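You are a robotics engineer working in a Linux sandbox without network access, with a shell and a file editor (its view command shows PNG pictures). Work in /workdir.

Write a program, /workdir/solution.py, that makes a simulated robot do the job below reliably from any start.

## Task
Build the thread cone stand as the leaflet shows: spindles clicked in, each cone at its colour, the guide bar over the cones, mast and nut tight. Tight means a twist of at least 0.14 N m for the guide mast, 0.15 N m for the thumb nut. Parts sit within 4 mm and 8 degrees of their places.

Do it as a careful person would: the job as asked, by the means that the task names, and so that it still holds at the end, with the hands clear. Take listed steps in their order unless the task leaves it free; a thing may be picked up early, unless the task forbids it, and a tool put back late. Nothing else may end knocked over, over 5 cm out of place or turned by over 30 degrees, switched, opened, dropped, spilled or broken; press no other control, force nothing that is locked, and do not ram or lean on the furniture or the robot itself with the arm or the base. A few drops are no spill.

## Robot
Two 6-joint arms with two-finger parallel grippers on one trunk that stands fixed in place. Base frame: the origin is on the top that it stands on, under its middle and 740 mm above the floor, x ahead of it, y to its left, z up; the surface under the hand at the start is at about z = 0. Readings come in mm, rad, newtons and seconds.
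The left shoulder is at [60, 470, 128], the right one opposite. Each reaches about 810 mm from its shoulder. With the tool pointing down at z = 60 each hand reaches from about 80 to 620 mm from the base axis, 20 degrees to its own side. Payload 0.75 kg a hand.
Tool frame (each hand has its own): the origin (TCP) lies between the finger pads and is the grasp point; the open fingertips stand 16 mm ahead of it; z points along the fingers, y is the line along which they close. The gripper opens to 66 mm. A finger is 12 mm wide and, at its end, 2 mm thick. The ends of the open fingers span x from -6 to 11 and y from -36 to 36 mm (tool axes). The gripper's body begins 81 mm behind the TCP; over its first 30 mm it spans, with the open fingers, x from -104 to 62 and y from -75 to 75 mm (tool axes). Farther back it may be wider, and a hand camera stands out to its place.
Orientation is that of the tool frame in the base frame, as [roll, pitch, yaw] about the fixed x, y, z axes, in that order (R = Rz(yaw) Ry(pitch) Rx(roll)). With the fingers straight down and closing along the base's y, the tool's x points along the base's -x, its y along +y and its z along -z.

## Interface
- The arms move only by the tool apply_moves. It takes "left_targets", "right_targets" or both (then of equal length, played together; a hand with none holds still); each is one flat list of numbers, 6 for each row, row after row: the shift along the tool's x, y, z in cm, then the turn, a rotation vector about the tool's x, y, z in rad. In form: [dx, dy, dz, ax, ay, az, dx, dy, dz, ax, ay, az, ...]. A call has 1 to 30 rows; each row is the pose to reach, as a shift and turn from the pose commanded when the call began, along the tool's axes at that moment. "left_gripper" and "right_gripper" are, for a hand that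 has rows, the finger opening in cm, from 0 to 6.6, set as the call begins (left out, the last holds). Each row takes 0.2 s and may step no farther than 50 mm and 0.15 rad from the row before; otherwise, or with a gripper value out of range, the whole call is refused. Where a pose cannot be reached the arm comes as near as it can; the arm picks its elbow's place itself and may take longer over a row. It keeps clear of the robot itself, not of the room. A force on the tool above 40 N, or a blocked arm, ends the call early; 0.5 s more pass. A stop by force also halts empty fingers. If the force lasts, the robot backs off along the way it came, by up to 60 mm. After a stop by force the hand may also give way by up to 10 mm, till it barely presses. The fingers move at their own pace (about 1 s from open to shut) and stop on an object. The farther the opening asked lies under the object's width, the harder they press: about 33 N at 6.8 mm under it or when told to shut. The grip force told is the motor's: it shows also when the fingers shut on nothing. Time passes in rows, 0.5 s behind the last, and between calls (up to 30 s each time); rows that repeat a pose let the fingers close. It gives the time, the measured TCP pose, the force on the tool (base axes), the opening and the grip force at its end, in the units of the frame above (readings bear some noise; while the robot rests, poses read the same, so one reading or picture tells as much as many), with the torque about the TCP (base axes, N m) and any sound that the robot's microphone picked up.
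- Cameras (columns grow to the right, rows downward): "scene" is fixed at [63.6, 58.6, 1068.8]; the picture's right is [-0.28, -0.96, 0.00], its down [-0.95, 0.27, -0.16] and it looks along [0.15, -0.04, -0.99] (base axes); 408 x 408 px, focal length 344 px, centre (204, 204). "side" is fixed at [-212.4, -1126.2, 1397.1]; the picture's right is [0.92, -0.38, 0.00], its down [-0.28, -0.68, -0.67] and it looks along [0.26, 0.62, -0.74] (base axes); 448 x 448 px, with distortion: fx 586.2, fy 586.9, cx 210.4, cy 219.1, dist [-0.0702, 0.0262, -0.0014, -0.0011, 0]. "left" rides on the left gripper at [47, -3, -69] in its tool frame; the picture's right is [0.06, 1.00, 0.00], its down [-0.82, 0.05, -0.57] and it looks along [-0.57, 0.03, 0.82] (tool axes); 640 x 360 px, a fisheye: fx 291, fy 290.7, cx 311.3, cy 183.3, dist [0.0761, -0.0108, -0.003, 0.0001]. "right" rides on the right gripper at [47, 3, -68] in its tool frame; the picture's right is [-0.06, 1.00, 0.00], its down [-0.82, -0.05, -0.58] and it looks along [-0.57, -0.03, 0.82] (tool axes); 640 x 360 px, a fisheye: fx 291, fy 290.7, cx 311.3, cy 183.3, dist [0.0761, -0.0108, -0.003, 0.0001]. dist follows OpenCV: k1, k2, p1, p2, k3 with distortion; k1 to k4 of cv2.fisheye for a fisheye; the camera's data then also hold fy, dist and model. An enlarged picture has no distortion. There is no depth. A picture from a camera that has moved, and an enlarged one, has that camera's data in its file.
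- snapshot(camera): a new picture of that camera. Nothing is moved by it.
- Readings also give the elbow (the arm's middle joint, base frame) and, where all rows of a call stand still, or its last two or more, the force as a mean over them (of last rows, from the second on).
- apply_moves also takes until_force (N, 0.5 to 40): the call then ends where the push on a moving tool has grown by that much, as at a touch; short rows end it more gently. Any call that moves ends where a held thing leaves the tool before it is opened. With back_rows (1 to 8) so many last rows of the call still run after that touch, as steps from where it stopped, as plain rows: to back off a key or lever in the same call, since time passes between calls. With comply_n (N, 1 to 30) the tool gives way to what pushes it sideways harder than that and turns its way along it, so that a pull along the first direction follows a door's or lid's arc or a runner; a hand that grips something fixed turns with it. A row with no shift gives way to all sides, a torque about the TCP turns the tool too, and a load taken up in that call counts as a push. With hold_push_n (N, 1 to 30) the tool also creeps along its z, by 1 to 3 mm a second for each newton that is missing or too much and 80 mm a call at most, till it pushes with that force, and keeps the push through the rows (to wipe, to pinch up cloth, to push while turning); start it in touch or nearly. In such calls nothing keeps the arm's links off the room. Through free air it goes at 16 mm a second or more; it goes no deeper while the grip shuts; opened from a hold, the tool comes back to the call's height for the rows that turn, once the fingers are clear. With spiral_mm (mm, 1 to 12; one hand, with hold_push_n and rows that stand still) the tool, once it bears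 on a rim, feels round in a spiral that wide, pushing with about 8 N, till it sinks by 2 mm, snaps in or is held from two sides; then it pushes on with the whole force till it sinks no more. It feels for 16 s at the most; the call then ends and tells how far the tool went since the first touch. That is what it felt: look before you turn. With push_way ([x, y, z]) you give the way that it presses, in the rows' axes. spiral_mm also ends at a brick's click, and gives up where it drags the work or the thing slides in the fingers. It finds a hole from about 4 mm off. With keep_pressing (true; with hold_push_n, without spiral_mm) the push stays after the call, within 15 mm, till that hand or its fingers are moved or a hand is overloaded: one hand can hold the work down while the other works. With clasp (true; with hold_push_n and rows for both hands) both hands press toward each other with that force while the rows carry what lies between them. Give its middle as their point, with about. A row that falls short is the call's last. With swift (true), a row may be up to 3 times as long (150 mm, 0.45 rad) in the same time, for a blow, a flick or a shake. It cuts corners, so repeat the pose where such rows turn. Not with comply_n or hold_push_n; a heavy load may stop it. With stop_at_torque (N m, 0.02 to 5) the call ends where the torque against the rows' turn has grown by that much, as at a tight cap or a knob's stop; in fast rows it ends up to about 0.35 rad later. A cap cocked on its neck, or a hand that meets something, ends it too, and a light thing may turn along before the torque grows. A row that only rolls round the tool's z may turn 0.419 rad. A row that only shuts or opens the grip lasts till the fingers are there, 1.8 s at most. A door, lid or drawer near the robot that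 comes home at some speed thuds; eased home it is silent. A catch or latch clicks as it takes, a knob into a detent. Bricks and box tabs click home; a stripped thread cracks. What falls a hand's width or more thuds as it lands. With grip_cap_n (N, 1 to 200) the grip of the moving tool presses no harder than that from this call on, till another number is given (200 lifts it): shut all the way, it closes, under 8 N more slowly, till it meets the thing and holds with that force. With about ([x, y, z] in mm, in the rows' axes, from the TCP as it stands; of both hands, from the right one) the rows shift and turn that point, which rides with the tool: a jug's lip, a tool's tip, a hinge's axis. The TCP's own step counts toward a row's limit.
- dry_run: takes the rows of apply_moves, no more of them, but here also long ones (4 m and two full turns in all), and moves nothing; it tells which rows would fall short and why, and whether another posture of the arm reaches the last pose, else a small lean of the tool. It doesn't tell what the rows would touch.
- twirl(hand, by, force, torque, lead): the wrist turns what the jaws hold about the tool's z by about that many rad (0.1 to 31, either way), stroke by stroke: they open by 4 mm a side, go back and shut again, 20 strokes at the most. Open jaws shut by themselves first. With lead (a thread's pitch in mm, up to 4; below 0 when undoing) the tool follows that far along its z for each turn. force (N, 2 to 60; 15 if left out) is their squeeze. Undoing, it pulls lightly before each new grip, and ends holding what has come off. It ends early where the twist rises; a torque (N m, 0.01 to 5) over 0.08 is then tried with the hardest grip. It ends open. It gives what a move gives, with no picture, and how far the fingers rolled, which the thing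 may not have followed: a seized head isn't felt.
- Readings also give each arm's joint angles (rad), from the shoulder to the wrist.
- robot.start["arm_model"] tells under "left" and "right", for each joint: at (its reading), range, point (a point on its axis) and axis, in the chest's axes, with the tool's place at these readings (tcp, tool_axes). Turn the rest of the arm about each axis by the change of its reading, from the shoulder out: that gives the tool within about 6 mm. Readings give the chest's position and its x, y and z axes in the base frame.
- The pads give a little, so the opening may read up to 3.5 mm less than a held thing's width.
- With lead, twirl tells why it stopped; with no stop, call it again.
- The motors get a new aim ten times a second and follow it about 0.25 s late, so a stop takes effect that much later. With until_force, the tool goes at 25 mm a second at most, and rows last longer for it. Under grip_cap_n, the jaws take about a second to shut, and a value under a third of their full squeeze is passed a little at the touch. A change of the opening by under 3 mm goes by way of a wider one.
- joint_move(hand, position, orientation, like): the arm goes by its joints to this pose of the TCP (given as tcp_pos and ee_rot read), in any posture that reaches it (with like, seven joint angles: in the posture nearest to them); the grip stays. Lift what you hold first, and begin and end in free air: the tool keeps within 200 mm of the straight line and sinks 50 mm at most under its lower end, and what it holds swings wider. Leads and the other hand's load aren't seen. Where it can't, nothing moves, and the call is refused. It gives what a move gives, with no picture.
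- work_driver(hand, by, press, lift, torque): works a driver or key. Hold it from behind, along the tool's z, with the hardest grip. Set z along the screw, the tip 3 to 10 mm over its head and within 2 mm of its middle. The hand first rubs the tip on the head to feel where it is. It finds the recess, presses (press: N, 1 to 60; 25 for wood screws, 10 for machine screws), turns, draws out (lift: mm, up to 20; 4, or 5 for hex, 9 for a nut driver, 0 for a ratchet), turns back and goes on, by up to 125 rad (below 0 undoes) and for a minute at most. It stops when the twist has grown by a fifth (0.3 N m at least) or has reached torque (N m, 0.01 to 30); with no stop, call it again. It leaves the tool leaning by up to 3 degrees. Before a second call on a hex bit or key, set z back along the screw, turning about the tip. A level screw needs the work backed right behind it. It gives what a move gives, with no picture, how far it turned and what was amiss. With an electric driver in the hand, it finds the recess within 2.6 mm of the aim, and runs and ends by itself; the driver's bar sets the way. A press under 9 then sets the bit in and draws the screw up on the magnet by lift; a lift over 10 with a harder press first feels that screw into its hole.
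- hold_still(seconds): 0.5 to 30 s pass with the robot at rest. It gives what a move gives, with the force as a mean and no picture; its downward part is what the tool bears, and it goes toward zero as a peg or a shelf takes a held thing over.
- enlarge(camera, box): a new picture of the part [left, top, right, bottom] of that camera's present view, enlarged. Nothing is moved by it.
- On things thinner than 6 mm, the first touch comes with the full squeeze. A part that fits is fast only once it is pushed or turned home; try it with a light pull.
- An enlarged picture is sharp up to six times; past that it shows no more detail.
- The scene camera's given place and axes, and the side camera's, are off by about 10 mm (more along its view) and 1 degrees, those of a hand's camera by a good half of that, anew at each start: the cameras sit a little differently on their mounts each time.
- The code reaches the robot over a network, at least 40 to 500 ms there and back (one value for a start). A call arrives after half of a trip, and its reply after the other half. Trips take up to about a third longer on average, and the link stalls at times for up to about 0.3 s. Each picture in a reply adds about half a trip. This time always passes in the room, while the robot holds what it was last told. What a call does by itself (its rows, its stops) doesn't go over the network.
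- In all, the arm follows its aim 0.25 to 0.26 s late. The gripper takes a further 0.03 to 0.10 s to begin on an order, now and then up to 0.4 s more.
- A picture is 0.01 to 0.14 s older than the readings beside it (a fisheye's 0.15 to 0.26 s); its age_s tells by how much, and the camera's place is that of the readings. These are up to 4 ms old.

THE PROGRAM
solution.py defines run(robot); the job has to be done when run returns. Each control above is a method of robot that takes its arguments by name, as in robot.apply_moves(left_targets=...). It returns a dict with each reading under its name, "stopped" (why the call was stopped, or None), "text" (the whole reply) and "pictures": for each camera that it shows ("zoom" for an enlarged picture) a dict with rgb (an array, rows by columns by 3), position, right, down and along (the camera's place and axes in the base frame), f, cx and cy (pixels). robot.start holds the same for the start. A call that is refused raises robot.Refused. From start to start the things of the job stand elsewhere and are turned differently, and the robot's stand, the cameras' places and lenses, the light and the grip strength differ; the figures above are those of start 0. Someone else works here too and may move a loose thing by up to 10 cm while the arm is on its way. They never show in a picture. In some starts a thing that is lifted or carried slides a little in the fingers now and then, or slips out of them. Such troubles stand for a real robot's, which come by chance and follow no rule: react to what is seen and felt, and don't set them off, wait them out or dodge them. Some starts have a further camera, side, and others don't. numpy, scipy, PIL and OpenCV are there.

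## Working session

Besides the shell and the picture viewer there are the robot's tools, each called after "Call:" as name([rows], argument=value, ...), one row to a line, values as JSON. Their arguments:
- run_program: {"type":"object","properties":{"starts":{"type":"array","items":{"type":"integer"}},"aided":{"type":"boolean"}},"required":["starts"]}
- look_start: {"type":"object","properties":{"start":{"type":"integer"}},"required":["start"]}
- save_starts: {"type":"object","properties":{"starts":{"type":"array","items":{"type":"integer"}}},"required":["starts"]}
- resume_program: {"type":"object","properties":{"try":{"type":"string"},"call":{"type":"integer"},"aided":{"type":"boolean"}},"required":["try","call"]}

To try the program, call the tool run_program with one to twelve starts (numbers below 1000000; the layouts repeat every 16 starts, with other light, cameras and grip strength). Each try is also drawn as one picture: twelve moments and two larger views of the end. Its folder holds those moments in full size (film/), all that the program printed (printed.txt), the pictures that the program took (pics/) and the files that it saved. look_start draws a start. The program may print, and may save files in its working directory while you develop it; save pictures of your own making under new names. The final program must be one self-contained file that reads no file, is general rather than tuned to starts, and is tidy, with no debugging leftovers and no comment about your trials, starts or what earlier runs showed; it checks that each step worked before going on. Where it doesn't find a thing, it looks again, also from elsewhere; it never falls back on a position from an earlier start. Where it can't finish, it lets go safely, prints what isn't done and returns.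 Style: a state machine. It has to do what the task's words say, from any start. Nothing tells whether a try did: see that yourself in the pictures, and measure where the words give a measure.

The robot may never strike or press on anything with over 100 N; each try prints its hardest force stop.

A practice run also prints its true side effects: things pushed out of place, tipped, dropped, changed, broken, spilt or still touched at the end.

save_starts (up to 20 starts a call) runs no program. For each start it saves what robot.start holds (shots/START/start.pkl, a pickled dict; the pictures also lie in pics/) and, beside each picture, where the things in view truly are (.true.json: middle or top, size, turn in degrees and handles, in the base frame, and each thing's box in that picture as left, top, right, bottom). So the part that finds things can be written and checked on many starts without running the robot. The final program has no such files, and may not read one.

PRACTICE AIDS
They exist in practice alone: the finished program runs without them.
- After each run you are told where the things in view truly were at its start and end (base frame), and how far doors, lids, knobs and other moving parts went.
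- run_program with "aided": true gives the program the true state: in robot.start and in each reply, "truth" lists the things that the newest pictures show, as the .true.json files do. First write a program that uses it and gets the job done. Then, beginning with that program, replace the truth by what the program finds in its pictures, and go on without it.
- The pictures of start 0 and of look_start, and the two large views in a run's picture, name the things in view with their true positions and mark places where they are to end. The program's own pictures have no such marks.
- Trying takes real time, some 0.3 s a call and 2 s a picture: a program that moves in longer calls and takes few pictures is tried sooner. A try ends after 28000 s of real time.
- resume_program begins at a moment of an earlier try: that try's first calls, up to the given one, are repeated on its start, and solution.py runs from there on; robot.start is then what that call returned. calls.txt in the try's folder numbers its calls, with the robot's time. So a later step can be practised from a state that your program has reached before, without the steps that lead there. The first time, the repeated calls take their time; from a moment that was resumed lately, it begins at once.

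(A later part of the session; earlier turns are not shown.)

```bash
cd /workdir && cat src/i_hand.py
```

```text
# ---------------------------------------------------------------- looking, taking, placing and screwing

class Hand(Arm):
    """An arm at work. While it has a part, hold is that part's pose in the tool's frame."""

    PARKED = np.array([0.86, -0.5, 1.92, 0.0, 1.74, 0.0])
    TOUR = [(-50, 60, 270, 0, 0, 0), (-40, 40, 180, -70, 15, 110), (-30, 30, 170, -20, 42, 120),
            (-40, 50, 170, 60, 20, 90), (-30, 60, 180, -30, 35, 180), (-10, 40, 180, -120, 35, 60)]
    LOOKOUTS = [(65, 330, 15), (85, 225, 20), (45, 230, 30), (42, 380, 10), (10, 260, 20)]
    HOVER = 22.0
    STROKE = 2.8
    TIGHT, AMPLE = 0.2, 0.31

    def __init__(self, link, side, layout):
        super().__init__(link, side)
        self.layout = layout
        self.mirror = 1 if side == "left" else -1
        self.home = self.PARKED * [self.mirror, 1, 1, 1, 1, 1]
        self.part = self.grasp = self.hold = None

    # ---- seeing

    def aimed(self, view):
        view.T = self.tool @ self.calibration.mount()
        view.hand = (self.tool, self.width)
        return view

    def look(self):
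        """Takes a picture, and finds from the edges of base and mat where the hand truly is."""
        self.correction = np.eye(4)
        view = self.aimed(self.link.picture(self.side))
        information = self.layout.locate(view, self.calibration.doubt(self.q))
        if information is not None:
            self.calibration.learn(self.q, view.T, information)
            self.correction = view.T @ inverse(self.calibration.camera(self.q))
        return self.aimed(view)

    def lookouts(self):
        """Postures high over this arm's half of the table, from which the camera sees all of it."""
        shoulder, postures = self.linkage.shoulder, []
        for azimuth, out, lean in self.LOOKOUTS:
            facing = about(2, np.radians(-self.mirror * azimuth))
            postures.append(self.posture(pose(facing @ about(1, np.radians(lean)) @ DOWN, shoulder + facing @ (out, 0, 125))))
        return postures

    def calibrate(self):
        """Looks at the base from several sides, with the fingers now open and now half shut."""
        shots = []
        for x, y, z, yaw, lean, side in self.TOUR:
            yaw, lean, side = np.radians([self.mirror * yaw, lean, self.mirror * side])
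            R = about(2, side) @ about(1, lean) @ about(2, yaw - side) @ DOWN
            shifts = np.array(sorted(grid(span(40, 20) - 20, self.mirror * np.arange(0, 200, 20), [0, 40, 80]), key=length))
            stops = pose(R, self.layout.base[:3, 3] + (x, self.mirror * y, z) + shifts)
            free = np.isfinite(self.mover(66).rate(stops[:, None], 30.0))
            if free.any():
                opening = (66, 30)[len(shots) % 2]
                self.travel(stops[free.argmax()], opening)
                shots.append((self.look(), opening))
        if len(self.calibration.sightings) < 3:
            raise Trouble(f"the {self.side} camera does not find the base")
        fit_mount(self.calibration, shots)

    def zoom(self, points):
        """An enlarged picture of the points."""
        size = self.lens.size
        uv = np.clip(self.aimed(self.lens).project(points), 0, size)
        side = np.clip(np.ptp(uv, axis=0).max() + 36, 80, size[1])
        low = np.clip((uv.max(0) + uv.min(0) - side) / 2, 0, size - side)
        return self.aimed(self.link.picture(self.side, [*low, *(low + side)]))

    def covers(self, but):
        held = [(self.part.shape, self.held)] if self.part not in (None, but) else []
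        return self.layout.solids(but, self.part) + held

    def examine(self, part, T, spread, points=None):
        """The part's pose from an enlarged picture, or None if it does not show near T."""
        view = self.zoom(carry(T, part.shape.hull if points is None else points))
        view.covers = self.covers(part)
        for widening in (1, 3):
            found, score, _ = fit_shape(part.shape, T, spread * widening, [view])
            if score > 0.4:
                return found
        return None

    def viewpoints(self, part):
        """Yields None if the hand is near the part, then free poses from which it shows well, from two sides."""
        middle, covers = carry(part.T, part.shape.middle), self.covers(part)
        if length(self.tool[:3, 3] - middle) < part.shape.height + 80:
            yield None
        tools = np.array([backed(pose(about(2, yaw) @ DOWN @ about(1, -lean), middle), part.shape.height / 2 + distance)
                          for yaw, lean, distance in grid(np.arange(12) * np.pi / 6, (0.0, 0.5), (50, 100))])
        costs, points, chosen = self.mover(66).rate(tools[:, None], 15.0), carry(part.T, part.shape.body), []
        for k in np.nonzero(np.isfinite(costs))[0]:
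            self.lens.T, self.lens.hand, self.lens.covers = tools[k] @ self.calibration.mount(), (tools[k], 66), covers
            costs[k] += 60 * self.lens.hidden(points).mean() + 0.1 * length(self.lens.eye - middle)
        for k in np.argsort(costs)[:np.isfinite(costs).sum()]:
            if len(chosen) < 2 and all(length(difference(tools[k], other)[3:]) > 0.8 for other in chosen):
                chosen.append(tools[k])
                yield tools[k]

    def observe(self, part, guesses, spread, wanted=lambda T: True):
        """The pose of a part that is near one of the guesses, or None.
        Unless it shows as wanted from here, it is also looked at from elsewhere."""
        seen = None
        for T in self.viewpoints(part):
            if T is not None:
                self.travel(T, 66)
            view = self.look()
            view.covers = self.covers(part)
            guess = max(guesses, key=lambda T: Sighting(part.shape, T, view).likeness(T[None], 1.5)[0])
            found = self.examine(part, guess, spread)
            if found is not None and wanted(found):
                return found
            seen = seen if found is None else found
        return seen

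    @property
    def held(self):
        return self.tool @ self.hold

    @property
    def holds_something(self):
        return self.part is not None and self.width > 2.0

    def check_hold(self, slide=1.0):
        """Measures how the part sits in the fingers."""
        if not self.holds_something:
            raise Trouble(f"the {self.part} has slipped out of the fingers")
        x, y, z = self.tool[:3, :3].T
        spread = freedom(self.held, carry(self.tool, self.grasp.pad), [slide * x, 0.4 * y, slide * z],
                         [0.008 * x, 0.008 * z, slide * y / self.part.shape.reach])
        found = self.examine(self.part, self.held, spread)
        if found is None:
            raise Trouble(f"the {self.part} does not show in the fingers")
        self.hold = inverse(self.tool) @ found

    # ---- moving

    def mover(self, opening=0.0):
        load = placed(self.hold, self.part.shape.balls()) if self.part else None
        return Mover(self, self.layout.blocks(self.part), max(opening, self.width), load)

    def travel(self, T, opening=None):
        self.correction = np.eye(4)
        self.go(self.posture(T), opening)

    def go(self, q, opening=None):
        if not self.command_known:
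            self.renew_command()
        self.mover(opening or 0.0).go(q, opening)

    def withdraw(self):
        """From the start, with nothing seen yet: up and in, then round to the side."""
        self.renew_command()
        mover = Mover(self, [], 66)
        high = mover.raised(self.q, max(290 - self.tool[2, 3], 0), 60)
        corners = [self.q, high, np.r_[high[0], self.home[1:]], self.home]
        self.follow(np.concatenate([mover.between(a, b, 35) for a, b in zip(corners, corners[1:])]))

    def park(self):
        if np.abs(self.q - self.home).max() > 0.1:
            self.correction = np.eye(4)
            self.go(self.home)

    def settle(self, T, point, tolerance=0.8):
        """Steers a point of the tool to where it lies at the pose T, sideways more closely than in height."""
        for _ in range(4):
            miss = carry(T, point) - carry(self.tool, point)
            if miss[2] < -2.5:
                self.sink(point, -miss[2])
            elif miss[2] > 2.5:
                self.glide(T, 4)
            elif length(miss[:2]) > tolerance:
                self.steer(point, miss[:2])

    def reach_in(self, T, pad, tolerance=0.8):
        """The last stretch to a grasp."""
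        if self.mover().clearance(self.line(T, 6)).min() < -0.5:
            raise Trouble("something is in the way of the fingers")
        self.glide(backed(T, 12.0), 11)
        self.glide(T, 5)
        self.settle(T, pad, tolerance)
        if length(carry(T, pad) - carry(self.tool, pad)) > 6:
            raise Trouble("the fingers do not get to their place")

    def ease_to(self, T):
        """Glides to a pose nearby, unless the way there is tighter than where the hand is."""
        mover, path = self.mover(), self.line(T, 6)
        if self.linkage.slack(path).min() > 0 and mover.clearance(path).min() > min(mover.clearance(self.q) - 2, 5):
            self.glide(T, 6, free=False)

    def release(self, opening):
        """Opens the fingers and draws them back, as far as the arm reaches."""
        self.fingers(opening)
        self.part = None
        path = self.line(backed(self.tool, BACK_OFF), 9)
        self.follow(path[np.minimum.accumulate(self.linkage.slack(path)) > 0])

    def back_off(self):
        """Gets clear of whatever the fingers may touch."""
        self.part = None
        if self.width < 60:
            self.fingers(self.width + 16)
        if self.tool[2, 3] < 260:
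            self.ease_to(backed(self.tool, BACK_OFF))

    # ---- taking and placing

    def pick(self, transfer):
        part, grasp = transfer.part, transfer.grasp
        self.travel(backed(part.T @ transfer.grip, BACK_OFF), grasp.opening)
        self.look()
        expected, part.T = part.T, self.examine(part, part.T, part.shape.wobble(part.T, part.doubt))
        if part.T is None:
            self.layout.misled.append((part.kind, expected))
            raise Trouble(f"the {part} is not where it was")
        part.doubt = 1.5
        if part.shape.apart(part.T, expected) > 12:
            raise Trouble(f"the {part} has shifted")
        self.reach_in(part.T @ transfer.grip, grasp.pad)
        self.shut(part, grasp)
        planned = inverse(transfer.grip)
        self.hold = nudged(planned, difference(inverse(self.tool) @ part.T, planned) * [1, 0, 1, 0, 1, 0])
        self.part, self.grasp = part, grasp
        self.glide(shifted(self.tool, self.layout.lift(part) * UP), 5, free=False)
        self.check_hold(1.5)

    def shut(self, part, grasp):
        self.fingers(0)
        if abs(self.width - grasp.width + 2.2) > 4.5 or self.width < 2:
            raise Trouble(f"the fingers did not close on the {part}")

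    def regain(self):
        """After a mishap: lifts the held part clear, and finds how it now sits in the fingers."""
        if self.mover().clearance(self.q) < 20:
            self.ease_to(shifted(self.tool, 25 * UP))
        self.look()
        self.check_hold(3.0)

    def tools_for(self, goal, rises):
        """The poses of the tool that put the held part at the goal, and their costs."""
        tools = goal @ self.part.shape.turns @ inverse(self.hold)
        runs = np.stack([tools, backed(tools, BACK_OFF)] + [shifted(tools, rise * UP) for rise in rises], 1)
        return tools, Mover(self, self.layout.blocks(self.part), self.grasp.opening).rate(runs, -0.5)

    def tool_for(self, goal, rises, wind=0.0):
        """The best of those poses; wind favours a wound-back wrist."""
        tools, costs = self.tools_for(goal, rises)
        if not np.isfinite(costs.min()):
            raise Trouble(f"the {self.part} cannot be placed as it is held")
        return tools[(costs + wind * self.posture(tools)[:, 5]).argmin()]

    def peek(self, tool, point):
        """A pose near the given one from which the held part does not hide the point."""
        marks = point + np.r_[3.5 * ring(6), [-6 * UP]]
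        mover = self.mover()
        for shift in sorted(grid(span(36, 9), span(36, 9), [0, 12]), key=length):
            T = shifted(tool, shift)
            camera = T @ self.calibration.mount()
            local = inverse(T @ self.hold)
            hidden = self.part.shape.hides(carry(local, camera[:3, 3]), carry(local, marks), 1.0)
            hidden |= fingers_hide(T, self.width, camera[:3, 3], marks)
            if not hidden.any() and self.lens.inside(self.lens.project(marks, camera), 10).all():
                if np.isfinite(mover.rate(np.array([[T, tool]]), 8.0)[0]):
                    return T
        return tool

    def find_mouth(self, seat):
        """Where the part's foot is to meet the stand; the top of a spindle or of the mast is measured."""
        mouth, guide = self.layout.seat_pose(seat, seat.kind.entry), self.layout.guide(seat)
        if guide:
            height = guide.shape.height
            spread = freedom(guide.T, guide.T[:3, 3], turns=np.eye(3)[:2] * 0.8 / height)
            found = self.examine(guide, guide.T, spread, grid(span(8, 8), span(8, 8), [height - 16, height + 4]))
            if found is not None:
                mouth[:2, 3] = carry(found, height * UP)[:2]
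        return mouth

    def feed(self, mouth, kind):
        """Centres the part's foot over the mouth and lowers it in, wiggling if it catches. False if it stays out."""
        foot = self.hold[:3, 3]
        for _ in range(7):
            miss, arc = (mouth - self.held)[:3, 3], self.levers(foot)[:, 1]
            aside = miss[:2] - miss[2] * arc[:2] / arc[2]
            if miss[2] > -1.2:
                self.glide(shifted(self.tool, np.r_[aside, miss[2] + 6]), 4)
            elif length(aside) > kind.play / 4:
                self.steer(foot, aside)
            else:
                break
        if length(aside) > 2.5 * kind.play:
            return False
        self.sink(foot, max((self.held - mouth)[2, 3], 0) + min(kind.depth, 3) + 1.5)
        met = self.held[:3, 3]
        for nudge in np.r_[np.zeros((1, 3)), 1.5 * ring(6)]:
            sunk = (mouth - self.held)[2, 3]
            if sunk > kind.depth or (nudge.any() and sunk < 2):
                break
            if nudge.any():
                self.steer(foot, (met + nudge - self.held[:3, 3])[:2])
            self.sink(foot, 5.5)
        return (mouth - self.held)[2, 3] > kind.depth

    def turn_at(self, T):
        """The held part's turn about the z of T, as far as that turn does not matter."""
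        yaw = yaw_of(inverse(T) @ self.held)
        return np.pi * round(yaw / np.pi) if isinstance(self.part.shape, Slab) else yaw

    def lower(self, goal):
        """Slides the held part straight down to the goal's level and on till it rests."""
        start, drop = self.tool, (self.held - goal)[2, 3] - 2
        for stage in np.linspace(0, drop, int(drop / 22) + 2)[1:] if drop > 3 else ():
            self.glide(shifted(start, -stage * UP), 5, free=False)
            if (start - self.tool)[2, 3] < stage - 6:
                break
        stuck = False
        for _ in range(6):
            pressed, stuck = stuck, self.sink(self.hold[:3, 3], 6.0 if stuck else 3.5) < 1.5
            if stuck and (pressed or (self.held - goal)[2, 3] < 2.5):
                break

    def enter(self, seat):
        """Brings the held part into its seat's mouth."""
        layout, kind = self.layout, seat.kind
        drop = kind.entry - kind.rest
        tool = self.tool_for(layout.seat_pose(seat), [drop / 2, drop + self.HOVER], 4.0 * (kind.name == "nut"))
        hover = shifted(tool, (drop + self.HOVER) * UP)
        if kind.guide:
            hover = self.peek(hover, layout.seat_pose(seat, kind.entry)[:3, 3])
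        self.travel(hover)
        for aside in np.r_[np.zeros((2, 3)), 1.5 * ring(5)]:
            self.look()
            self.check_hold()
            mouth = shifted(self.find_mouth(seat), aside)
            over = mouth @ pose(about(2, self.turn_at(mouth))) @ inverse(self.hold)
            self.glide(shifted(over, 14 * UP))
            self.glide(shifted(over, 5 * UP), 4)
            if self.feed(mouth, kind):
                return
            self.glide(shifted(self.tool, 10 * UP), 5, free=False)
            self.glide(hover)
        raise Trouble(f"the {self.part} does not go onto its seat")

    def set_down(self, goal):
        """Puts the held part on the mat at the goal."""
        self.travel(shifted(self.tool_for(goal, [30]), 30 * UP))
        self.look()
        self.check_hold()
        T = goal @ pose(about(2, self.turn_at(goal))) @ inverse(self.hold)
        self.glide(shifted(T, 5 * UP), 7)
        self.lower(goal)
        self.part.T, self.part.doubt = self.held, 2.0
        self.release(self.grasp.opening)

    def lay_down(self):
        """Lowers whatever is held till it touches, and lets go of it."""
        pad = self.grasp.pad
        while carry(self.tool, pad)[2] > self.layout.level(self.tool[:3, 3]) + 14 and self.holds_something:
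            before = self.tool[2, 3]
            self.glide(shifted(self.tool, -7 * UP), 4, free=False)
            if before - self.tool[2, 3] < 3.5 and self.sink(pad, 5.0) < 1.5:
                break
        self.part.T = None
        self.back_off()

    # ---- screwing

    def twist(self):
        return -float(self.read("ft_torque") @ self.tool[:3, 2])

    def stroke(self):
        """One clockwise stroke with what the fingers hold. Where the twist rises it goes on in small
        steps, till that is ample or the fingers slip. Gives the highest twist that lasted, or 0."""
        while not self.spin(self.STROKE, 0.22, stop_at_torque=0.1):
            twists, peak = [], 0.0
            while len(twists) < 12 and self.command[5] < self.STROKE + 0.15 and peak < self.AMPLE:
                self.spin(self.command[5] + 0.05)
                twists.append(self.twist())
                if len(twists) > 2:
                    peak = max(peak, np.mean(twists[-3:]))
                if len(twists) > 3 and peak < 0.1:
                    break
            if peak > 0.13 or self.command[5] > self.STROKE - 0.2:
                return peak if self.command[5] < self.STROKE + 0.15 or peak > self.AMPLE else 0.0
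        return 0.0

    def screw(self, part, T):
        """Gives the part one stroke from the tool's pose T. True if it is tight then."""
        grasp = part.kind.turning
        self.travel(backed(T, 35), grasp.opening)
        self.look()
        self.reach_in(T, grasp.pad, 1.0)
        self.relax()
        self.shut(part, grasp)
        twist = self.stroke()
        self.release(grasp.opening)
        return twist > self.TIGHT

    def fork(self, bar, goal):
        """The best run of tool poses that turns the bar about the mast to the goal, and its cost."""
        grasp = Grasp(BAR, 9, 0, 0, pad=ON_AXIS)
        forks = np.array([pose(p=(0, y, 0)) @ turn_ @ grasp.T for y in (-84, 84, -60, 60) for turn_ in BAR.turns])
        tools = blend(bar.T, goal, np.linspace(0, 1, 12)) @ forks[:, None]
        runs = np.concatenate([backed(tools[:, :1], 35), tools, backed(tools[:, -1:], 35)], 1)
        costs = Mover(self, self.layout.blocks(bar), 44).rate(runs) + np.repeat([0, 6], 4)
        return tools[costs.argmin()], costs.min()

    def swing(self, bar, goal):
        """Turns the bar about the mast to the goal, with the fingers as a loose fork."""
        tools = self.fork(bar, goal)[0]
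        self.travel(backed(tools[0], 35), 44)
        self.look()
        self.reach_in(tools[0], ON_AXIS, 1.5)
        self.fingers(2 * BAR.half[0] + 1)
        self.follow(self.posture(tools), free=False)
        self.settle(tools[-1], ON_AXIS, 0.6)
        bar.T = goal
        self.release(36)

    def clicked(self):
        return [sound for sound in self.link.heard if sound in ("snap", "pop")][-1:] == ["snap"]

    def click(self):
        """Pushes the held spindle till it is heard to snap in."""
        for push in (4, 5.5, 7, 8):
            if not self.clicked():
                self.sink(self.hold[:3, 3], push)
        if not self.clicked():
            raise Trouble("the spindle does not click in")
```

```bash
cd /workdir && cat src/h_layout.py
```

```text
# ---------------------------------------------------------------- the parts and where they are

PAD = np.array([1.5, 0.0, 6.0])
ON_AXIS = np.array([0.0, 0.0, 6.0])
TIP_CORNERS = np.array([(-1.3, 0.0, 15.3), (8.6, 0.0, 15.3)])
BACK_OFF = 45.0


class Grasp:
    """A way to hold a part: the pads at a height on its axis, the fingers leaning off that axis.
    A bite limits how far the fingertips reach past the axis, for thin parts that lie."""

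    def __init__(self, shape, height, lean, cost, bite=np.inf, pad=PAD):
        self.height, self.lean, self.cost = height, np.radians(lean), cost
        T = pose(DOWN @ about(1, -self.lean), height * UP) @ pose(p=-pad)
        forward = np.sign(T[0, 2])
        T[0, 3] -= forward * max((carry(T, TIP_CORNERS)[:, 0] * forward).max() - bite, 0)
        self.T = flat_pose(0, 0, np.pi / 2) @ T
        self.pad = carry(inverse(self.T), height * UP)
        self.width = 2 * shape.radius_at(np.clip(height + span(8, 1), 0.1, shape.height - 0.1)).max()
        self.opening = min(self.width + 18, 66.0)
        run = np.array([backed(self.T, distance) for distance in (0, 15, 30)])
        self.possible = gaps(shape.blocks(np.eye(4)), placed(run, hand_balls(self.opening))).min() > 1


@dataclass(eq=False)
class Kind:
    """One sort of thing. Heights on the stand are those of its foot over the table."""

    name: str
    shape: Solid
    colour: tuple = None        # None for bare metal
    usual: tuple = (0,)         # tilts in degrees at which it is laid out ...
    raised: float = 0.0         # ... so far over the surface
    fallen: tuple = ()          # further tilts at which it may come to rest
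    lying: float = 90.0         # its tilt on its side
    balance: float = 0.0        # the height of its middle of weight
    styles: list = ()           # ways to hold it
    guide: str = None           # the kind over whose top it goes
    play: float = 2.0           # how far off centre it still goes in
    entry: float = None         # where it meets the stand
    depth: float = 3.0          # so far under that it is in
    rest: float = None          # where it ends
    thread: float = 0.0         # how much of the way there is screwed
    head: float = None          # the height at which it is gripped for that

    def __post_init__(self):
        self.grasps = [grasp for grasp in (Grasp(self.shape, *style) for style in self.styles) if grasp.possible]
        self.turning = Grasp(self.shape, self.head, 0, 0, pad=ON_AXIS) if self.thread else None


def styles(height, costs, *more):
    return [(height, lean, cost, *more) for lean, cost in costs.items()]


ANY_LEAN = {0: 2, 15: 0, 30: 1, 45: 4, 60: 9, -15: 3, -30: 5, -45: 7, -60: 12}
OVERTURNING = {lean: 10 for lean in (90, 120, 135, 150, -90, -120, -135, -150)}
KINDS = {kind.name: kind for kind in (
    Kind("cone", CONE, usual=(0, 95.9), lying=95.9, balance=36, play=4.0, entry=94.0, rest=33.0,
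         styles=styles(56, ANY_LEAN) + styles(40, {45: 8, 60: 10, -45: 10, -60: 12})
         + styles(32, {90: 10, 115: 12, 135: 16, -90: 12, -115: 14}, 6.0)),
    Kind("rack", RACK, (160, 131, 80)),
    Kind("bar", BAR, (198, 194, 167), raised=10.0, fallen=(0,), balance=4.5, guide="mast", entry=192.0, rest=175.0,
         styles=styles(11.5, {0: 0}) + styles(12.5, {12: 3, -12: 3, 25: 8, -25: 8})),
    Kind("mast", MAST, fallen=(90.3,), lying=90.3, balance=73, entry=36.0, rest=BASE_TOP, thread=5.3, head=143,
         styles=styles(140, {0: 0, 15: 2, 30: 5, 45: 9, -15: 4}) + styles(85, {45: 12, 60: 12, -45: 14, -60: 14})),
    Kind("adapter", ADAPTER, (150, 147, 124), usual=(0, 23), fallen=(105.3, 180), lying=105.3, balance=13,
         guide="spindle", entry=94.0, depth=5.5, rest=BASE_TOP, styles=styles(23, ANY_LEAN) + styles(16, OVERTURNING)),
    Kind("nut", NUT, (44, 44, 38), fallen=(90, 180), balance=9, guide="mast", entry=192.0, depth=1.5, rest=184.0, thread=5.3,
         head=17, styles=styles(12, {0: 0}, np.inf, ON_AXIS) + styles(11, {30: 20, 45: 20, -45: 20}) + styles(6, OVERTURNING)),
    Kind("spindle", SPINDLE, usual=(), fallen=(90,), balance=40, entry=BASE_TOP, rest=13.0,
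         styles=styles(54, {20: 2, 30: 0, 45: 4}) + styles(49, {53: 10, 60: 16}) + styles(44, {35: 12, 45: 12, 60: 14, -45: 18}, 1.8)))}


class Part:
    """A thing of the kit. Its pose T is None while it is lost; its seat is None while it is loose."""

    def __init__(self, name, thread_colour=None):
        self.kind, self.shape, self.thread_colour = KINDS[name], KINDS[name].shape, thread_colour
        self.colour = tuple(0.74 * np.array(THREAD_COLOURS[thread_colour])) if thread_colour else self.kind.colour
        self.T = self.seat = None
        self.doubt = 3.0
        self.failures = 0

    def __str__(self):
        return f"{self.thread_colour} cone" if self.thread_colour else self.kind.name


class Seat:
    """A place on the stand. Its part is fast once it is clicked in or tight, and done once it is seen to sit."""

    def __init__(self, name, y=0.0, thread_colour=None):
        self.kind, self.y, self.thread_colour = KINDS[name], y, thread_colour
        self.part = None
        self.fast = self.done = False
        self.strokes = 0

    def __str__(self):
        return " ".join(filter(None, [self.thread_colour, self.kind.name, self.y and f"at {self.y:+.0f} mm"]))

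    def takes(self, part):
        return part.kind is self.kind and part.thread_colour == self.thread_colour

    def fill(self, part, fast):
        self.part, self.fast, part.seat = part, fast, self

    def vacate(self):
        self.part.seat = None
        self.part, self.fast, self.done = None, False, False


class Layout(Bench):
    """All that is known to stand on the table."""

    def __init__(self):
        super().__init__()
        self.shoulders = []
        self.parts = [Part("cone", colour) for colour in THREAD_COLOURS]
        self.parts += [Part(name) for name in ["rack", "bar", "mast"] + 4 * ["adapter"] + ["nut"] + 4 * ["spindle"]]
        self.seats = []
        self.holders, self.clutter, self.misled = {}, [], []

    def list_seats(self, colours):
        """The seats in the leaflet's order of steps; colours are those of the labels, by seat."""
        self.seats = [Seat("mast")] + [Seat(name, y) for name in ("spindle", "adapter") for y in sorted(SEATS)]
        self.seats += [Seat("cone", y, colours[y]) for y in sorted(SEATS, key=abs)] + [Seat("bar"), Seat("nut")]

    def part(self, name):
        return next(part for part in self.parts if part.kind.name == name)

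    def lost(self):
        return [part for part in self.parts if part.T is None]

    def seat_pose(self, seat, z=None):
        return self.base @ pose(p=(0, seat.y, seat.kind.rest if z is None else z))

    def within(self, seat, T, height):
        """Whether the pose T is upright over the seat, with the foot no higher than that."""
        off = inverse(self.seat_pose(seat, height)) @ T
        return length(off[:2, 3]) < 4.5 and off[2, 3] < 0 and tilt_of(T) < 0.12

    def engaged(self, seat, T):
        return T is not None and self.within(seat, T, seat.kind.entry - seat.kind.depth)

    def sits(self, seat, T):
        return T is not None and self.within(seat, T, seat.kind.rest + (2.5 if seat.kind.thread else 4.5))

    def turned_seat(self, seat, T):
        """The seat's pose, turned about its axis as the pose T is."""
        return self.seat_pose(seat) @ pose(about(2, yaw_of(inverse(self.base) @ T)))

    def crowds(self, part, seat):
        """Whether a loose part takes up room that the seat's part needs."""
        balls = placed(part.T, part.shape.balls())
        return (length(balls[:, :2] - self.seat_pose(seat)[:2, 3]) - balls[:, 3]).min() < seat.kind.shape.radius + 2

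    def move_base(self, base):
        for part in self.parts:
            if part.seat:
                part.T = base @ inverse(self.base) @ part.T
        self.base = base

    def level(self, points):
        """The height of the surface under the points."""
        on = [(np.abs(carry(inverse(T), points)[..., :2]) < half).all(-1) for T, half in ((self.base, BASE_HALF), (self.mat, MAT_HALF))]
        return np.select(on, [BASE_TOP, MAT_TOP], 0.0)

    def guide(self, seat):
        """The part over whose top the seat's part has to go, if any."""
        return next((other.part for other in self.seats if other.kind.name == seat.kind.guide and other.y == seat.y), None)

    def lift(self, part):
        """How far to lift a part to get it clear, also of the spindle or stud that it may be on."""
        seats = [seat for seat in self.seats if seat.kind is part.kind and length((self.seat_pose(seat) - part.T)[:2, 3]) < 12]
        return max([30.0] + [seat.kind.entry + 12 - part.T[2, 3] for seat in seats])

    def locate(self, view, doubt):
        """Corrects a view's predicted pose, and the base's. Gives the information gained, or None."""
        predicted, off = view.T, np.sqrt(np.diag(doubt)[:3].max())
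        if off > 12:
            view.T = self.base @ inverse(self.search_base(view, self.base, 100, span(0.14, 0.02))[1]) @ view.T
        if off > 1.5 and self.fit_marks(view, np.r_[[15.0] * 3, [0.07] * 3]):
            doubt = np.diag(np.r_[[5.0] * 3, [0.03] * 3] ** 2)
        information, base, on_base, on_mat = self.fit_edges(view, doubt, 0.7)
        if on_base + on_mat < 25:
            view.T = predicted
            return None
        self.move_base(base)
        return information

    def solids(self, *but):
        solids = [(BASE, self.base), (STUD, shifted(self.base, BASE_TOP * UP))]
        return solids + [(part.shape, part.T) for part in self.parts if part not in but and part.T is not None]

    def note_holders(self):
        """The bar is laid out on two rests, the mast on a peg; these stay behind."""
        bar, mast = self.part("bar").T, self.part("mast").T
        if bar is not None:
            self.holders.setdefault("bar", block(shifted(bar, -KINDS["bar"].raised * UP), (21, 95, 10)))
        if mast is not None:
            self.holders.setdefault("mast", post(*mast[:2, 3], 4, MAT_TOP + 15))

    def leaflet(self):
        """The leaflet leans back from just behind the mat."""
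        foot = self.mat @ pose(about(1, np.radians(27)), (MAT_HALF[0] + 20, 0, 0))
        return block(foot @ pose(p=(150, 0, 150)), (150, 330, 170))

    def fixtures(self):
        """What stands round the work and is not to be touched."""
        x, y, _ = np.mean(self.shoulders, 0) - (60, 0, 0)
        blocks = [self.leaflet(), post(x, y, 40, 1200), post(x, y, 62, 30)]
        for x, y, _ in self.shoulders:
            blocks += [post(x, y, 112, 25), post(x, y, 82, 90), post(x, y, 62, 165), block(flat_pose(x - 135, y, 0), (75, 56, 85))]
        return blocks + self.clutter

    def blocks(self, but=None):
        if self.base is None:
            return []
        blocks = [block(flat_pose(0, 0, 0, -50), (3000, 3000, 50)), block(self.mat, (*MAT_HALF, MAT_TOP))]
        return blocks + list(self.holders.values()) + self.fixtures() + [b for shape, T in self.solids(but) for b in shape.blocks(T)]


# ---------------------------------------------------------------- choosing hands and grasps

class Transfer:
    """One hand takes a part to its seat or, if seat is None, to a resting pose on the way."""

    def __init__(self, hand, part, grasp, turn_, seat, goal):
        self.hand, self.part, self.grasp, self.seat, self.goal = hand, part, grasp, seat, goal
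        self.grip = turn_ @ grasp.T
        self.troubles = 0


class Planner:
    """Finds grasps that are free both where a part is and where it goes."""

    def __init__(self, layout, hands):
        self.layout, self.hands = layout, hands

    def rate(self, hand, part, T, grasps, rises, blocks):
        """The least cost of each grasp with the part at T, and the part's turn that gives it."""
        costs, turns = np.full(len(grasps), np.inf), [None] * len(grasps)
        for k, grasp in enumerate(grasps):
            tools = T @ part.shape.turns @ grasp.T
            slant = np.abs(tools[:, 2, 1])
            usable = np.nonzero((tools[:, 2, 2] < -0.45) & (slant < 0.4))[0]
            if len(usable):
                runs = np.stack([tools, backed(tools, BACK_OFF)] + [shifted(tools, rise * UP) for rise in rises], 1)[usable]
                cost = Mover(hand, blocks, grasp.opening).rate(runs) + 40 * slant[usable]
                costs[k] = cost.min() + 0.3 * abs(grasp.height - part.kind.balance) * np.sin(tilt_of(T))
                turns[k] = part.shape.turns[usable[cost.argmin()]]
        return costs, turns

    def at_rest(self, part, T):
        blocks = self.layout.blocks(part)
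        return [self.rate(hand, part, T, part.kind.grasps, [30], blocks) for hand in self.hands]

    def at_seat(self, part, seat):
        kind, blocks = part.kind, self.layout.blocks(part)
        drop = kind.entry - kind.rest
        costs = [self.rate(hand, part, self.layout.seat_pose(seat), kind.grasps, [drop / 2, drop + 22], blocks)[0] for hand in self.hands]
        return np.array(costs) + np.array([np.inf if kind.name == "nut" and grasp.lean else 0 for grasp in kind.grasps])

    def best(self, part, picks, places, seat, goal):
        """The cheapest transfer, and its cost."""
        total = np.array([costs for costs, _ in picks]) + places + [grasp.cost for grasp in part.kind.grasps]
        if part.failures:
            total += np.random.default_rng(part.failures).uniform(0, 5 * min(part.failures, 4), total.shape)
        h, k = np.unravel_index(total.argmin(), total.shape)
        if not np.isfinite(total[h, k]):
            return np.inf, None
        return total[h, k], Transfer(self.hands[h], part, part.kind.grasps[k], picks[h][1][k], seat, goal)

    def screwing(self, seat):
        """The hand that can best turn the seat's part from above, and the tool's pose with the wrist wound back."""
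        grasp, options = seat.kind.turning, []
        height = np.clip(seat.part.T[2, 3], seat.kind.rest, seat.kind.rest + seat.kind.thread)
        tools = self.layout.seat_pose(seat, height) @ seat.kind.shape.turns @ grasp.T
        for hand in self.hands:
            tool = tools[np.abs(hand.posture(tools)[:, 5]).argmin()]
            cost = Mover(hand, self.layout.blocks(seat.part), grasp.opening).rate(np.array([[tool, backed(tool, 35)]]))[0]
            options.append((cost, hand, tools[np.abs(hand.posture(tools)[:, 5] + hand.STROKE - 0.1).argmin()]))
        cost, hand, tool = min(options, key=lambda option: option[0])
        if not np.isfinite(cost):
            raise Trouble(f"no hand can turn the {seat}")
        return hand, tool

    def swinging(self, bar):
        """The hand that can best turn the bar into line."""
        costs = [hand.fork(bar, self.layout.seat_pose(bar.seat))[1] for hand in self.hands]
        if not np.isfinite(min(costs)):
            raise Trouble("no hand can turn the bar")
        return self.hands[np.argmin(costs)]

    def resting_poses(self, part, upright, hands):
        """Free spots on the mat for setting the part down, those in easy reach of the hands first."""
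        layout = self.layout
        spots = carry(layout.mat, grid(span(120, 15), span(360, 20), [0.0]))
        blocks = layout.blocks(part)[2:]
        extent = part.shape.radius if upright else part.shape.reach
        room = gaps(blocks, np.c_[spots[:, :2], np.full((len(spots), 2), (20.0, 0.0))][:, None]) - extent
        room = np.minimum(room, (MAT_HALF - np.abs(carry(inverse(layout.mat), spots)[:, :2])).min(1) + 8 - extent)
        reach = np.max([np.abs(length(spots[:, :2] - hand.linkage.shoulder[:2]) - 340) for hand in hands], 0)
        chosen = []
        for i in np.argsort(reach - 2 * np.minimum(room, 30)):
            if room[i] > 12 and len(chosen) < 7 and all(length(spots[i] - other) > 50 for other in chosen):
                chosen.append(spots[i])
        if upright:
            return [part.shape.resting(x, y, MAT_TOP) for x, y, _ in chosen if part.kind.name != "spindle"]
        return [part.shape.resting(x, y, MAT_TOP, azimuth, np.radians(part.kind.lying)) for x, y, _ in chosen[:3]
                for azimuth in np.arange(4) * np.pi / 2]

    def refuge(self, hand):
        """A resting pose at which the hand can leave what it holds, or None."""
        part = hand.part
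        for upright in (True, False):
            for T in self.resting_poses(part, upright, [hand]):
                if np.isfinite(hand.tools_for(T, [30, 60])[1].min()):
                    return T
        return None

    def relays(self, part, picks, places, upright, between):
        """Transfers to resting poses from which the part gets on more easily, with their costs."""
        able = [hand for hand, (costs, _) in zip(self.hands, picks) if np.isfinite(costs.min())]
        options = []
        for T in self.resting_poses(part, upright, self.hands if between else able[:1]) if able else ():
            there = self.at_rest(part, T)
            first, relay = self.best(part, picks, np.array([costs for costs, _ in there]), None, T)
            second = self.best(part, there, places, None, None)[0]
            if tilt_of(T) < tilt_of(part.T) - 1:
                second = min(second, 150)
            elif not upright and length((T - part.T)[:2, 3]) > 100:
                second = min(second, 300)
            options.append((max(first, second) + 25, relay))
        return options

    def next_transfer(self, seats, parts):
        """The best transfer toward one of the seats, by way of a resting pose if there is no direct one."""
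        pairs = [(seat, part) for seat in seats for part in parts if seat.takes(part)]
        picks = {part: self.at_rest(part, part.T) for part in {part for _, part in pairs}}
        places = {seat: self.at_seat(part, seat) for seat, part in dict(pairs).items()}
        options = []
        for seat, part in pairs:
            cost, transfer = self.best(part, picks[part], places[seat], seat, None)
            options.append((cost + 8 * seats.index(seat) + 10 * part.failures, transfer))
        cost, transfer = min(options, key=lambda option: option[0])
        if cost < 75:
            return transfer
        pairs.sort(key=lambda pair: np.min([costs for costs, _ in picks[pair[1]]]) + 10 * pair[1].failures)
        for upright, between, enough in ((True, True, 100), (True, False, 120), (False, False, 140), (False, True, 140)):
            for seat, part in pairs[:4]:
                if min(cost for cost, _ in options) > enough:
                    options += self.relays(part, picks[part], places[seat], upright, between)
        cost, transfer = min(options, key=lambda option: option[0])
        if not np.isfinite(cost):
            raise Trouble(f"no hand can bring the {pairs[0][1]} to its seat")
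        return transfer
```

```bash
cd /workdir && cat src/g_shapes.py
```

```text
# ---------------------------------------------------------------- shapes, and fitting them to pictures

class Solid:
    """A shape that stands on its origin. It looks the same after each of its turns about z."""

    def __init__(self, radius, height, turns):
        self.radius, self.height = radius, height
        self.middle, self.reach = UP * height / 2, np.hypot(radius, height / 2)
        self.turns = pose(about(2, turns))

    def resting(self, x, y, level, azimuth=0.0, tilt=0.0):
        """Its pose on a level surface with its middle over x, y and its top tilted toward the azimuth."""
        R = about(2, azimuth) @ about(1, tilt)
        return pose(R, np.r_[np.array([x, y]) - (R @ self.middle)[:2], level - (self.corners @ R[2]).min()])

    def wobble(self, T, doubt, most=0.12):
        """Likely nudges of the solid where it rests, if its place is known to about doubt (mm)."""
        hinges = [T[:3, k] * min(0.6 * doubt / lever, most) for k, lever in self.levers.items()]
        return freedom(T, carry(T, self.middle), np.diag([doubt, doubt, min(doubt, 2.0)]), hinges)

    def apart(self, A, B):
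        """How far the solid's ends lie apart in two poses."""
        return length(carry(A, self.ends) - carry(B, self.ends)).max(-1)


class Slab(Solid):
    """A box that is long in y, with rings (y, radius) drawn on its top."""

    def __init__(self, width, long, height, rings=()):
        super().__init__(np.hypot(width, long) / 2, height, [0, np.pi])
        self.half, self.rings = np.array([width, long, height]) / 2, rings
        self.corners = self.middle + grid(*[(-1, 1)] * 3) * self.half
        self.ends = np.array([(0, -long / 2, 0), (0, long / 2, 0), (0, 0, height)], float)
        self.hull, self.levers = self.corners, {0: 2 * long, 1: long, 2: long / 2}
        self.body = grid(np.array([-0.3, 0.3]) * width, np.linspace(-0.47, 0.47, 10) * long, [height])

    def radius_at(self, z):
        return self.half[0] + 0 * z

    def outline(self, eye):
        points, tangents, contour = [], [], []
        seen = np.sign(eye - self.middle) * (np.abs(eye - self.middle) > self.half)
        for along in range(3):
            i, j = (along + 1) % 3, (along + 2) % 3
            count = int(np.clip(2 * self.half[along] / 2.5, 2, 44))
            for a, b in grid((-1, 1), (-1, 1)):
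                if seen[i] == a or seen[j] == b:
                    run = np.zeros((count, 3))
                    run[:, along], run[:, i], run[:, j] = cells(1, count / 2), a, b
                    points.append(self.middle + run * self.half), tangents.append(np.eye(3)[along] + 0 * run)
                    contour.append(np.full(count, (seen[i] == a) != (seen[j] == b)))
        for y, radius in self.rings if eye[2] > self.height + 0.2 * length(eye) else ():
            radial = ring(16)
            points.append(radius * radial + (0, y, self.height)), tangents.append(np.cross(UP, radial))
            contour.append(np.ones(16, bool))
        return (np.concatenate(column) for column in (points, tangents, contour))

    def hides(self, eye, points, margin=0.0):
        sight = unit(eye - points) + 1e-9
        low, high = ((self.middle + side * (self.half + margin) - points) / sight for side in (-1, 1))
        enters, leaves = np.minimum(low, high).max(1), np.maximum(low, high).min(1)
        return (leaves > np.maximum(enters, 0.7)) & (enters < length(eye - points))

    def blocks(self, T):
        return [block(T @ pose(p=self.middle), self.half)]

    def balls(self):
        radius = 1.2 * self.half[2]
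        spots = grid(np.array([-1, 1]) * (self.half[0] - 0.7 * radius), span(self.half[1] - radius, 12), [self.half[2]])
        return np.c_[spots, np.full(len(spots), radius)]


def ring(count):
    angles = np.linspace(0, 2 * np.pi, int(count), endpoint=False)
    return np.c_[np.cos(angles), np.sin(angles), 0 * angles]


class Round(Solid):
    """A solid of revolution about z. The profile (radius, z) runs from the foot to the top."""

    def __init__(self, profile, bores=(), cuts=(), crease=0.85):
        self.profile = np.array([(0, profile[0][1]), *profile, (0, profile[-1][1])], float)
        super().__init__(*self.profile.max(0), np.arange(36) * np.pi / 18)
        self.bores, self.crease = bores, crease
        self.corners = np.array([(side * radius, 0, z) for radius, z in self.profile for side in (-1, 1)])
        self.ends = np.outer([0, self.height], UP)
        self.hull = np.concatenate([radius * ring(8) + z * UP for radius, z in self.profile[1:-1]])
        self.body = np.concatenate([0.7 * self.radius_at(z) * ring(5) + z * UP for z in self.height * np.array([0.15, 0.3, 0.5, 0.8])])
        self.levers = {0: self.reach, 1: self.reach}
        self.cuts = (0, *cuts, self.height)
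        run = unit(np.diff(self.profile, axis=0))
        self.normals = np.c_[run[:, 1], -run[:, 0]]

    def radius_at(self, z):
        return np.interp(z, self.profile[:, 1] + 1e-4 * np.arange(len(self.profile)), self.profile[:, 0])

    def holds(self, points, margin=0.0):
        z = points[..., 2]
        within = np.hypot(points[..., 0], points[..., 1]) < self.radius_at(np.clip(z, 0.01, self.height - 0.01)) + margin
        return within & (z > -margin) & (z < self.height + margin)

    def outline(self, eye):
        """Points of the edges that may show from the eye, their tangents, and whether they lie on the contour."""
        points, tangents, contour = [], [], []

        def facing(k, radial, point):
            return ((eye - point) * (self.normals[k, 0] * radial + self.normals[k, 1] * UP)).sum(-1) > 0

        for k, (radius, z) in enumerate(self.profile[1:-1]):
            radial = ring(np.clip(2.2 * radius, 12, 36))
            circle = radius * radial + z * UP
            below, above = facing(k, radial, circle), facing(k + 1, radial, circle)
            convex = self.normals[k, 0] * self.normals[k + 1, 1] > self.normals[k, 1] * self.normals[k + 1, 0]
            shown = (below != above) & convex | below & above & (self.normals[k] @ self.normals[k + 1] < self.crease)
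            points.append(circle[shown]), tangents.append(np.cross(UP, radial[shown])), contour.append((below != above)[shown])
        for radius, z in self.bores:
            if (eye[2] - z) * (1 if z else -1) > 0.25 * length(eye):
                radial = ring(np.clip(2.2 * radius, 12, 36))
                points.append(radius * radial + z * UP), tangents.append(np.cross(UP, radial)), contour.append(radial[:, 0] > 2)
        for (r0, z0), (r1, z1), (outward, upward) in zip(self.profile, self.profile[1:], self.normals):
            cosine = (outward * r0 + upward * (z0 - eye[2])) / max(outward * np.hypot(eye[0], eye[1]), 1e-9)
            if z1 - z0 > 2.5 and abs(cosine) < 0.97:
                count = int(np.clip((z1 - z0) / 3.5, 2, 16))
                share = (np.arange(count)[:, None] + 0.5) / count
                for angle in np.arctan2(eye[1], eye[0]) + np.arccos(cosine) * np.array([-1, 1]):
                    radial = np.array([np.cos(angle), np.sin(angle), 0])
                    a, b = r0 * radial + z0 * UP, r1 * radial + z1 * UP
                    points.append(a + (b - a) * share), tangents.append(unit(b - a) + 0 * share), contour.append(share[:, 0] > 0)
        points, tangents, contour = (np.concatenate(column) for column in (points, tangents, contour))
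        shown = ~self.hides(eye, points, -0.25)
        return points[shown], tangents[shown], contour[shown]

    def hides(self, eye, points, margin=0.0):
        """Whether the solid stands between the eye and the points."""
        sight = unit(eye - points)
        beyond = np.maximum(((self.middle - points) * sight).sum(-1) - self.reach, 0)
        steps = np.minimum(beyond[:, None] + np.linspace(0.7, 2 * self.reach, 70), length(eye - points)[:, None])
        return self.holds(points[:, None] + sight[:, None] * steps[..., None], margin).any(1)

    def blocks(self, T):
        """Cylinders that cover the solid."""
        levels = self.cuts
        radii = [self.radius_at(np.linspace(a + 0.1, b - 0.1, 12)).max() for a, b in zip(levels, levels[1:])]
        return [block(T @ pose(p=(0, 0, (a + b) / 2)), (r, r, (b - a) / 2), True) for a, b, r in zip(levels, levels[1:], radii)]

    def balls(self):
        """Small balls on the surface, for keeping the part clear of others while it is carried."""
        levels = np.linspace(3, self.height - 3, int(self.height / max(7, 0.6 * self.radius)) + 2)
        if self.radius < 4:
            return np.array([(0, 0, z, self.radius) for z in levels])
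        return np.array([((r - 3) * np.cos(a), (r - 3) * np.sin(a), z, 3) for z, r in zip(levels, self.radius_at(levels))
                         for a in np.linspace(0, 2 * np.pi, int(4 + r / 2.5), endpoint=False)])


def fingers_hide(tool, opening, eye, points, margin=1.2):
    """Whether a finger stands between the eye and the points (all in the world)."""
    eye, points = carry(inverse(tool), eye), carry(inverse(tool), points)
    z = np.linspace(15.4 + margin, -60, 52)
    share = (z - eye[2]) / np.maximum(points[:, 2:] - eye[2], 1e-6)
    x, y = (eye[k] + (points[:, k:k + 1] - eye[k]) * share for k in (0, 1))
    depth = np.maximum(15.4 - z, 0)
    return ((share > 0) & (share < 1) & (x > -1.3 - 0.365 * depth - margin) & (x < 8.7 + 0.2 * depth + margin)
            & (np.abs(y) > opening / 2 + 0.1 * depth - margin) & (np.abs(y) < opening / 2 + 1.4 + 0.45 * depth + margin)).any(1)


def edge_field(view, blur):
    """How clearly and in what direction (doubled angle) the picture has an edge near each pixel."""
    if "edges" not in view.cache:
        image = cv2.GaussianBlur(np.log(view.rgb + 25), (0, 0), 1.1)
        gx, gy = cv2.Sobel(image, -1, 1, 0, ksize=3) / 8, cv2.Sobel(image, -1, 0, 1, ksize=3) / 8
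        field = np.dstack([(gx * gx - gy * gy).mean(-1), 2 * (gx * gy).mean(-1)])
        strength = length(field)
        nearby = cv2.dilate(strength, np.ones((5, 5), np.uint8))
        view.cache["edges"] = (field / (nearby + 0.008 ** 2)[..., None]).astype(np.float32)
    blur = 1.2 ** round(np.log(blur) / np.log(1.2))
    if blur not in view.cache:
        view.cache[blur] = cv2.GaussianBlur(view.cache["edges"], (0, 0), blur) * np.float32(np.hypot(blur, 0.9) / 0.9)
    return view.cache[blur]


class Sighting:
    """The edges of a shape at about the pose T as one view would show them."""

    def __init__(self, shape, T, view, whole=False):
        self.view = view
        self.points, self.tangents, self.contour = shape.outline(carry(inverse(T), view.eye))
        world = carry(T, self.points)
        shown = np.ones(len(world), bool) if whole else view.inside(view.project(world), 3) & ~view.hidden(world)
        self.points, self.tangents, self.contour = self.points[shown], self.tangents[shown], self.contour[shown]
        self.weights = np.where(self.contour, 1.0, 0.6)
        self.scale = view.scale(np.median(world[shown], 0) if shown.any() else T[:3, 3])
        self.along = unit(view.project(carry(T, self.points + 0.1 * self.tangents)) - view.project(carry(T, self.points)))
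        self.normals = self.along @ np.array([[0.0, -1.0], [1.0, 0.0]])

    def likeness(self, poses, blur):
        """The weighted count of edges that show, for each of many poses."""
        if len(poses) > 500:
            return np.concatenate([self.likeness(poses[k:k + 500], blur) for k in range(0, len(poses), 500)])
        uv = self.view.project(carry(poses, self.points))
        field = sample(edge_field(self.view, np.clip(blur * self.scale, 0.8, 9)), uv)
        nx, ny = self.normals.T
        return (np.minimum(field[..., 0] * (nx * nx - ny * ny) + field[..., 1] * 2 * nx * ny, 1) * self.view.inside(uv)) @ self.weights

    def measure(self, T, reach):
        """The pixel of the likeliest edge for each point, and how clear that edge is (0 to 1)."""
        uv = self.view.project(carry(T, self.points))
        reach = np.clip(reach * self.scale, 1.5, 25)
        offsets, rows = span(reach + 3, 0.5), np.arange(len(uv))
        strips = uv[:, None, None] + self.normals[:, None, None] * offsets[:, None, None] + self.along[:, None, None] * span(2, 1)[:, None]
        profiles = sample(self.view.rgb, strips).mean(2)
        slopes = 2 * length(gaussian_filter1d(profiles, 2.0, axis=1, order=1)) / (length(profiles) + 43)
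        clear = slopes / (slopes + 0.012)
        peaks = (slopes > np.roll(slopes, 1, 1)) & (slopes >= np.roll(slopes, -1, 1)) & (np.abs(offsets) <= reach)
        merit = clear * peaks * np.exp(-0.7 * (offsets / reach) ** 2)
        j = merit[:, 1:-1].argmax(1) + 1
        shift = offsets[j] + 0.5 * summit(*(slopes[rows, j + k] for k in (-1, 0, 1)))
        return uv + self.normals * shift[:, None], np.clip(2.2 * clear[rows, j] - 0.35, 0, 1) * peaks[rows, j]


def freedom(T, pivot, shifts=(), turns=()):
    """Columns of likely nudges of T: the given shifts, and the given turns about the pivot."""
    return np.array([np.r_[shift, 0, 0, 0] for shift in shifts] + [np.r_[np.cross(w, T[:3, 3] - pivot), w] for w in turns]).T


def polish(shape, T, prior, spread, views, reaches):
    """Fits the outline from the pose T. Gives the pose, the share of edges that agree, and what doubt remains."""
    u = np.linalg.lstsq(spread, difference(T, prior), rcond=None)[0]
    for reach in reaches:
        T = nudged(prior, spread @ u)
        sightings = [sighting for sighting in (Sighting(shape, T, view) for view in views) if len(sighting.points) > 5]
        if not sightings:
            return prior, 0.0, spread
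        poses = nudged(prior, (u + 1e-3 * np.r_[np.zeros((1, len(u))), np.eye(len(u))]) @ spread.T)
        columns = []
        for sighting in sightings:
            pixels, clear = sighting.measure(T, reach)
            misfit = ((sighting.view.project(carry(poses, sighting.points)) - pixels) * sighting.normals).sum(-1)
            columns.append((misfit.T / max(0.3 * reach * sighting.scale, 0.5), clear * sighting.weights, sighting.weights))
        misfit, clear, weights = (np.concatenate(column) for column in zip(*columns))
        r, J = misfit[:, 0], (misfit[:, 1:] - misfit[:, :1]) / 1e-3
        change, trust = np.zeros(len(u)), clear
        for _ in range(8):
            H = 0.3 * (J.T * trust) @ J + np.eye(len(u))
            change = -np.linalg.solve(H, 0.3 * (J.T * trust) @ r + u)
            trust = clear / (1 + ((r + J @ change) / 2) ** 2) ** 2
        u = u + change
    return nudged(prior, spread @ u), trust.sum() / max(weights.sum(), 25), spread @ np.linalg.cholesky(np.linalg.inv(H))


def fit_shape(shape, prior, spread, views, draws=1500):
    """The pose of a shape near the prior, within the freedom given by the columns of spread."""
    sightings = [sighting for sighting in (Sighting(shape, prior, view) for view in views) if len(sighting.points) > 5]
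    if not sightings:
        return prior, 0.0, spread
    dice = np.random.default_rng(0)
    wander = shape.apart(nudged(prior, spread.T), prior).max()
    pool, width = np.zeros((1, spread.shape[1])), 1.2
    for blur in (0.3 * wander, 0.15 * wander, 0.07 * wander):
        u = np.r_[pool, pool[dice.integers(len(pool), size=draws)] + width * dice.standard_normal((draws, spread.shape[1]))]
        poses = nudged(prior, u @ spread.T)
        merit = sum(sighting.likeness(poses, blur) for sighting in sightings) - 0.3 * (u ** 2).sum(1)
        pool, width = u[np.argsort(-merit)[:25]], width * 0.35
    starts = []
    for T in nudged(prior, pool @ spread.T):
        if all(shape.apart(T, other) > 1.5 for other in starts):
            starts.append(T)
    fits = [polish(shape, T, prior, spread, views, (1.6, 0.9, 0.5, 0.3)) for T in starts[:3]]
    return max(fits, key=lambda fit: fit[1])


MAST = Round([(12.5, 0), (12.5, 28), (6, 32), (6, 130), (11.9, 130), (11.9, 150), (3, 150), (3, 165.5), (2, 167)], [(5, 0)], (32, 130, 150))
SPINDLE = Round([(2, 0), (3, 1.2), (3, 78.8), (2, 80)])
ADAPTER = Round([(17, 0), (17, 8), (13, 8), (9.9, 34)], [(3.6, 0), (3.6, 34)], (8, 21))
CONE = Round([(17.5, 0), (17.5, 5), (21, 5), (23.5, 10), (17.5, 68), (15.2, 72), (9, 72), (8, 82)], [(14, 0), (4.3, 82)],
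             (30, 50, 72), 0.3)
NUT = Round([(13.8, 0), (13.8, 13), (12, 16)])
BAR = Slab(20, 264, 9, [(0, 3.5)] + [(y, 6) for y in SEATS])
RACK = Slab(28, 171, 20, [(y, 4) for y in RACK_HOLES])
BASE = Slab(*2 * BASE_HALF, BASE_TOP)
STUD = Round([(4, 0), (4, 9.5), (3, 11)])
```

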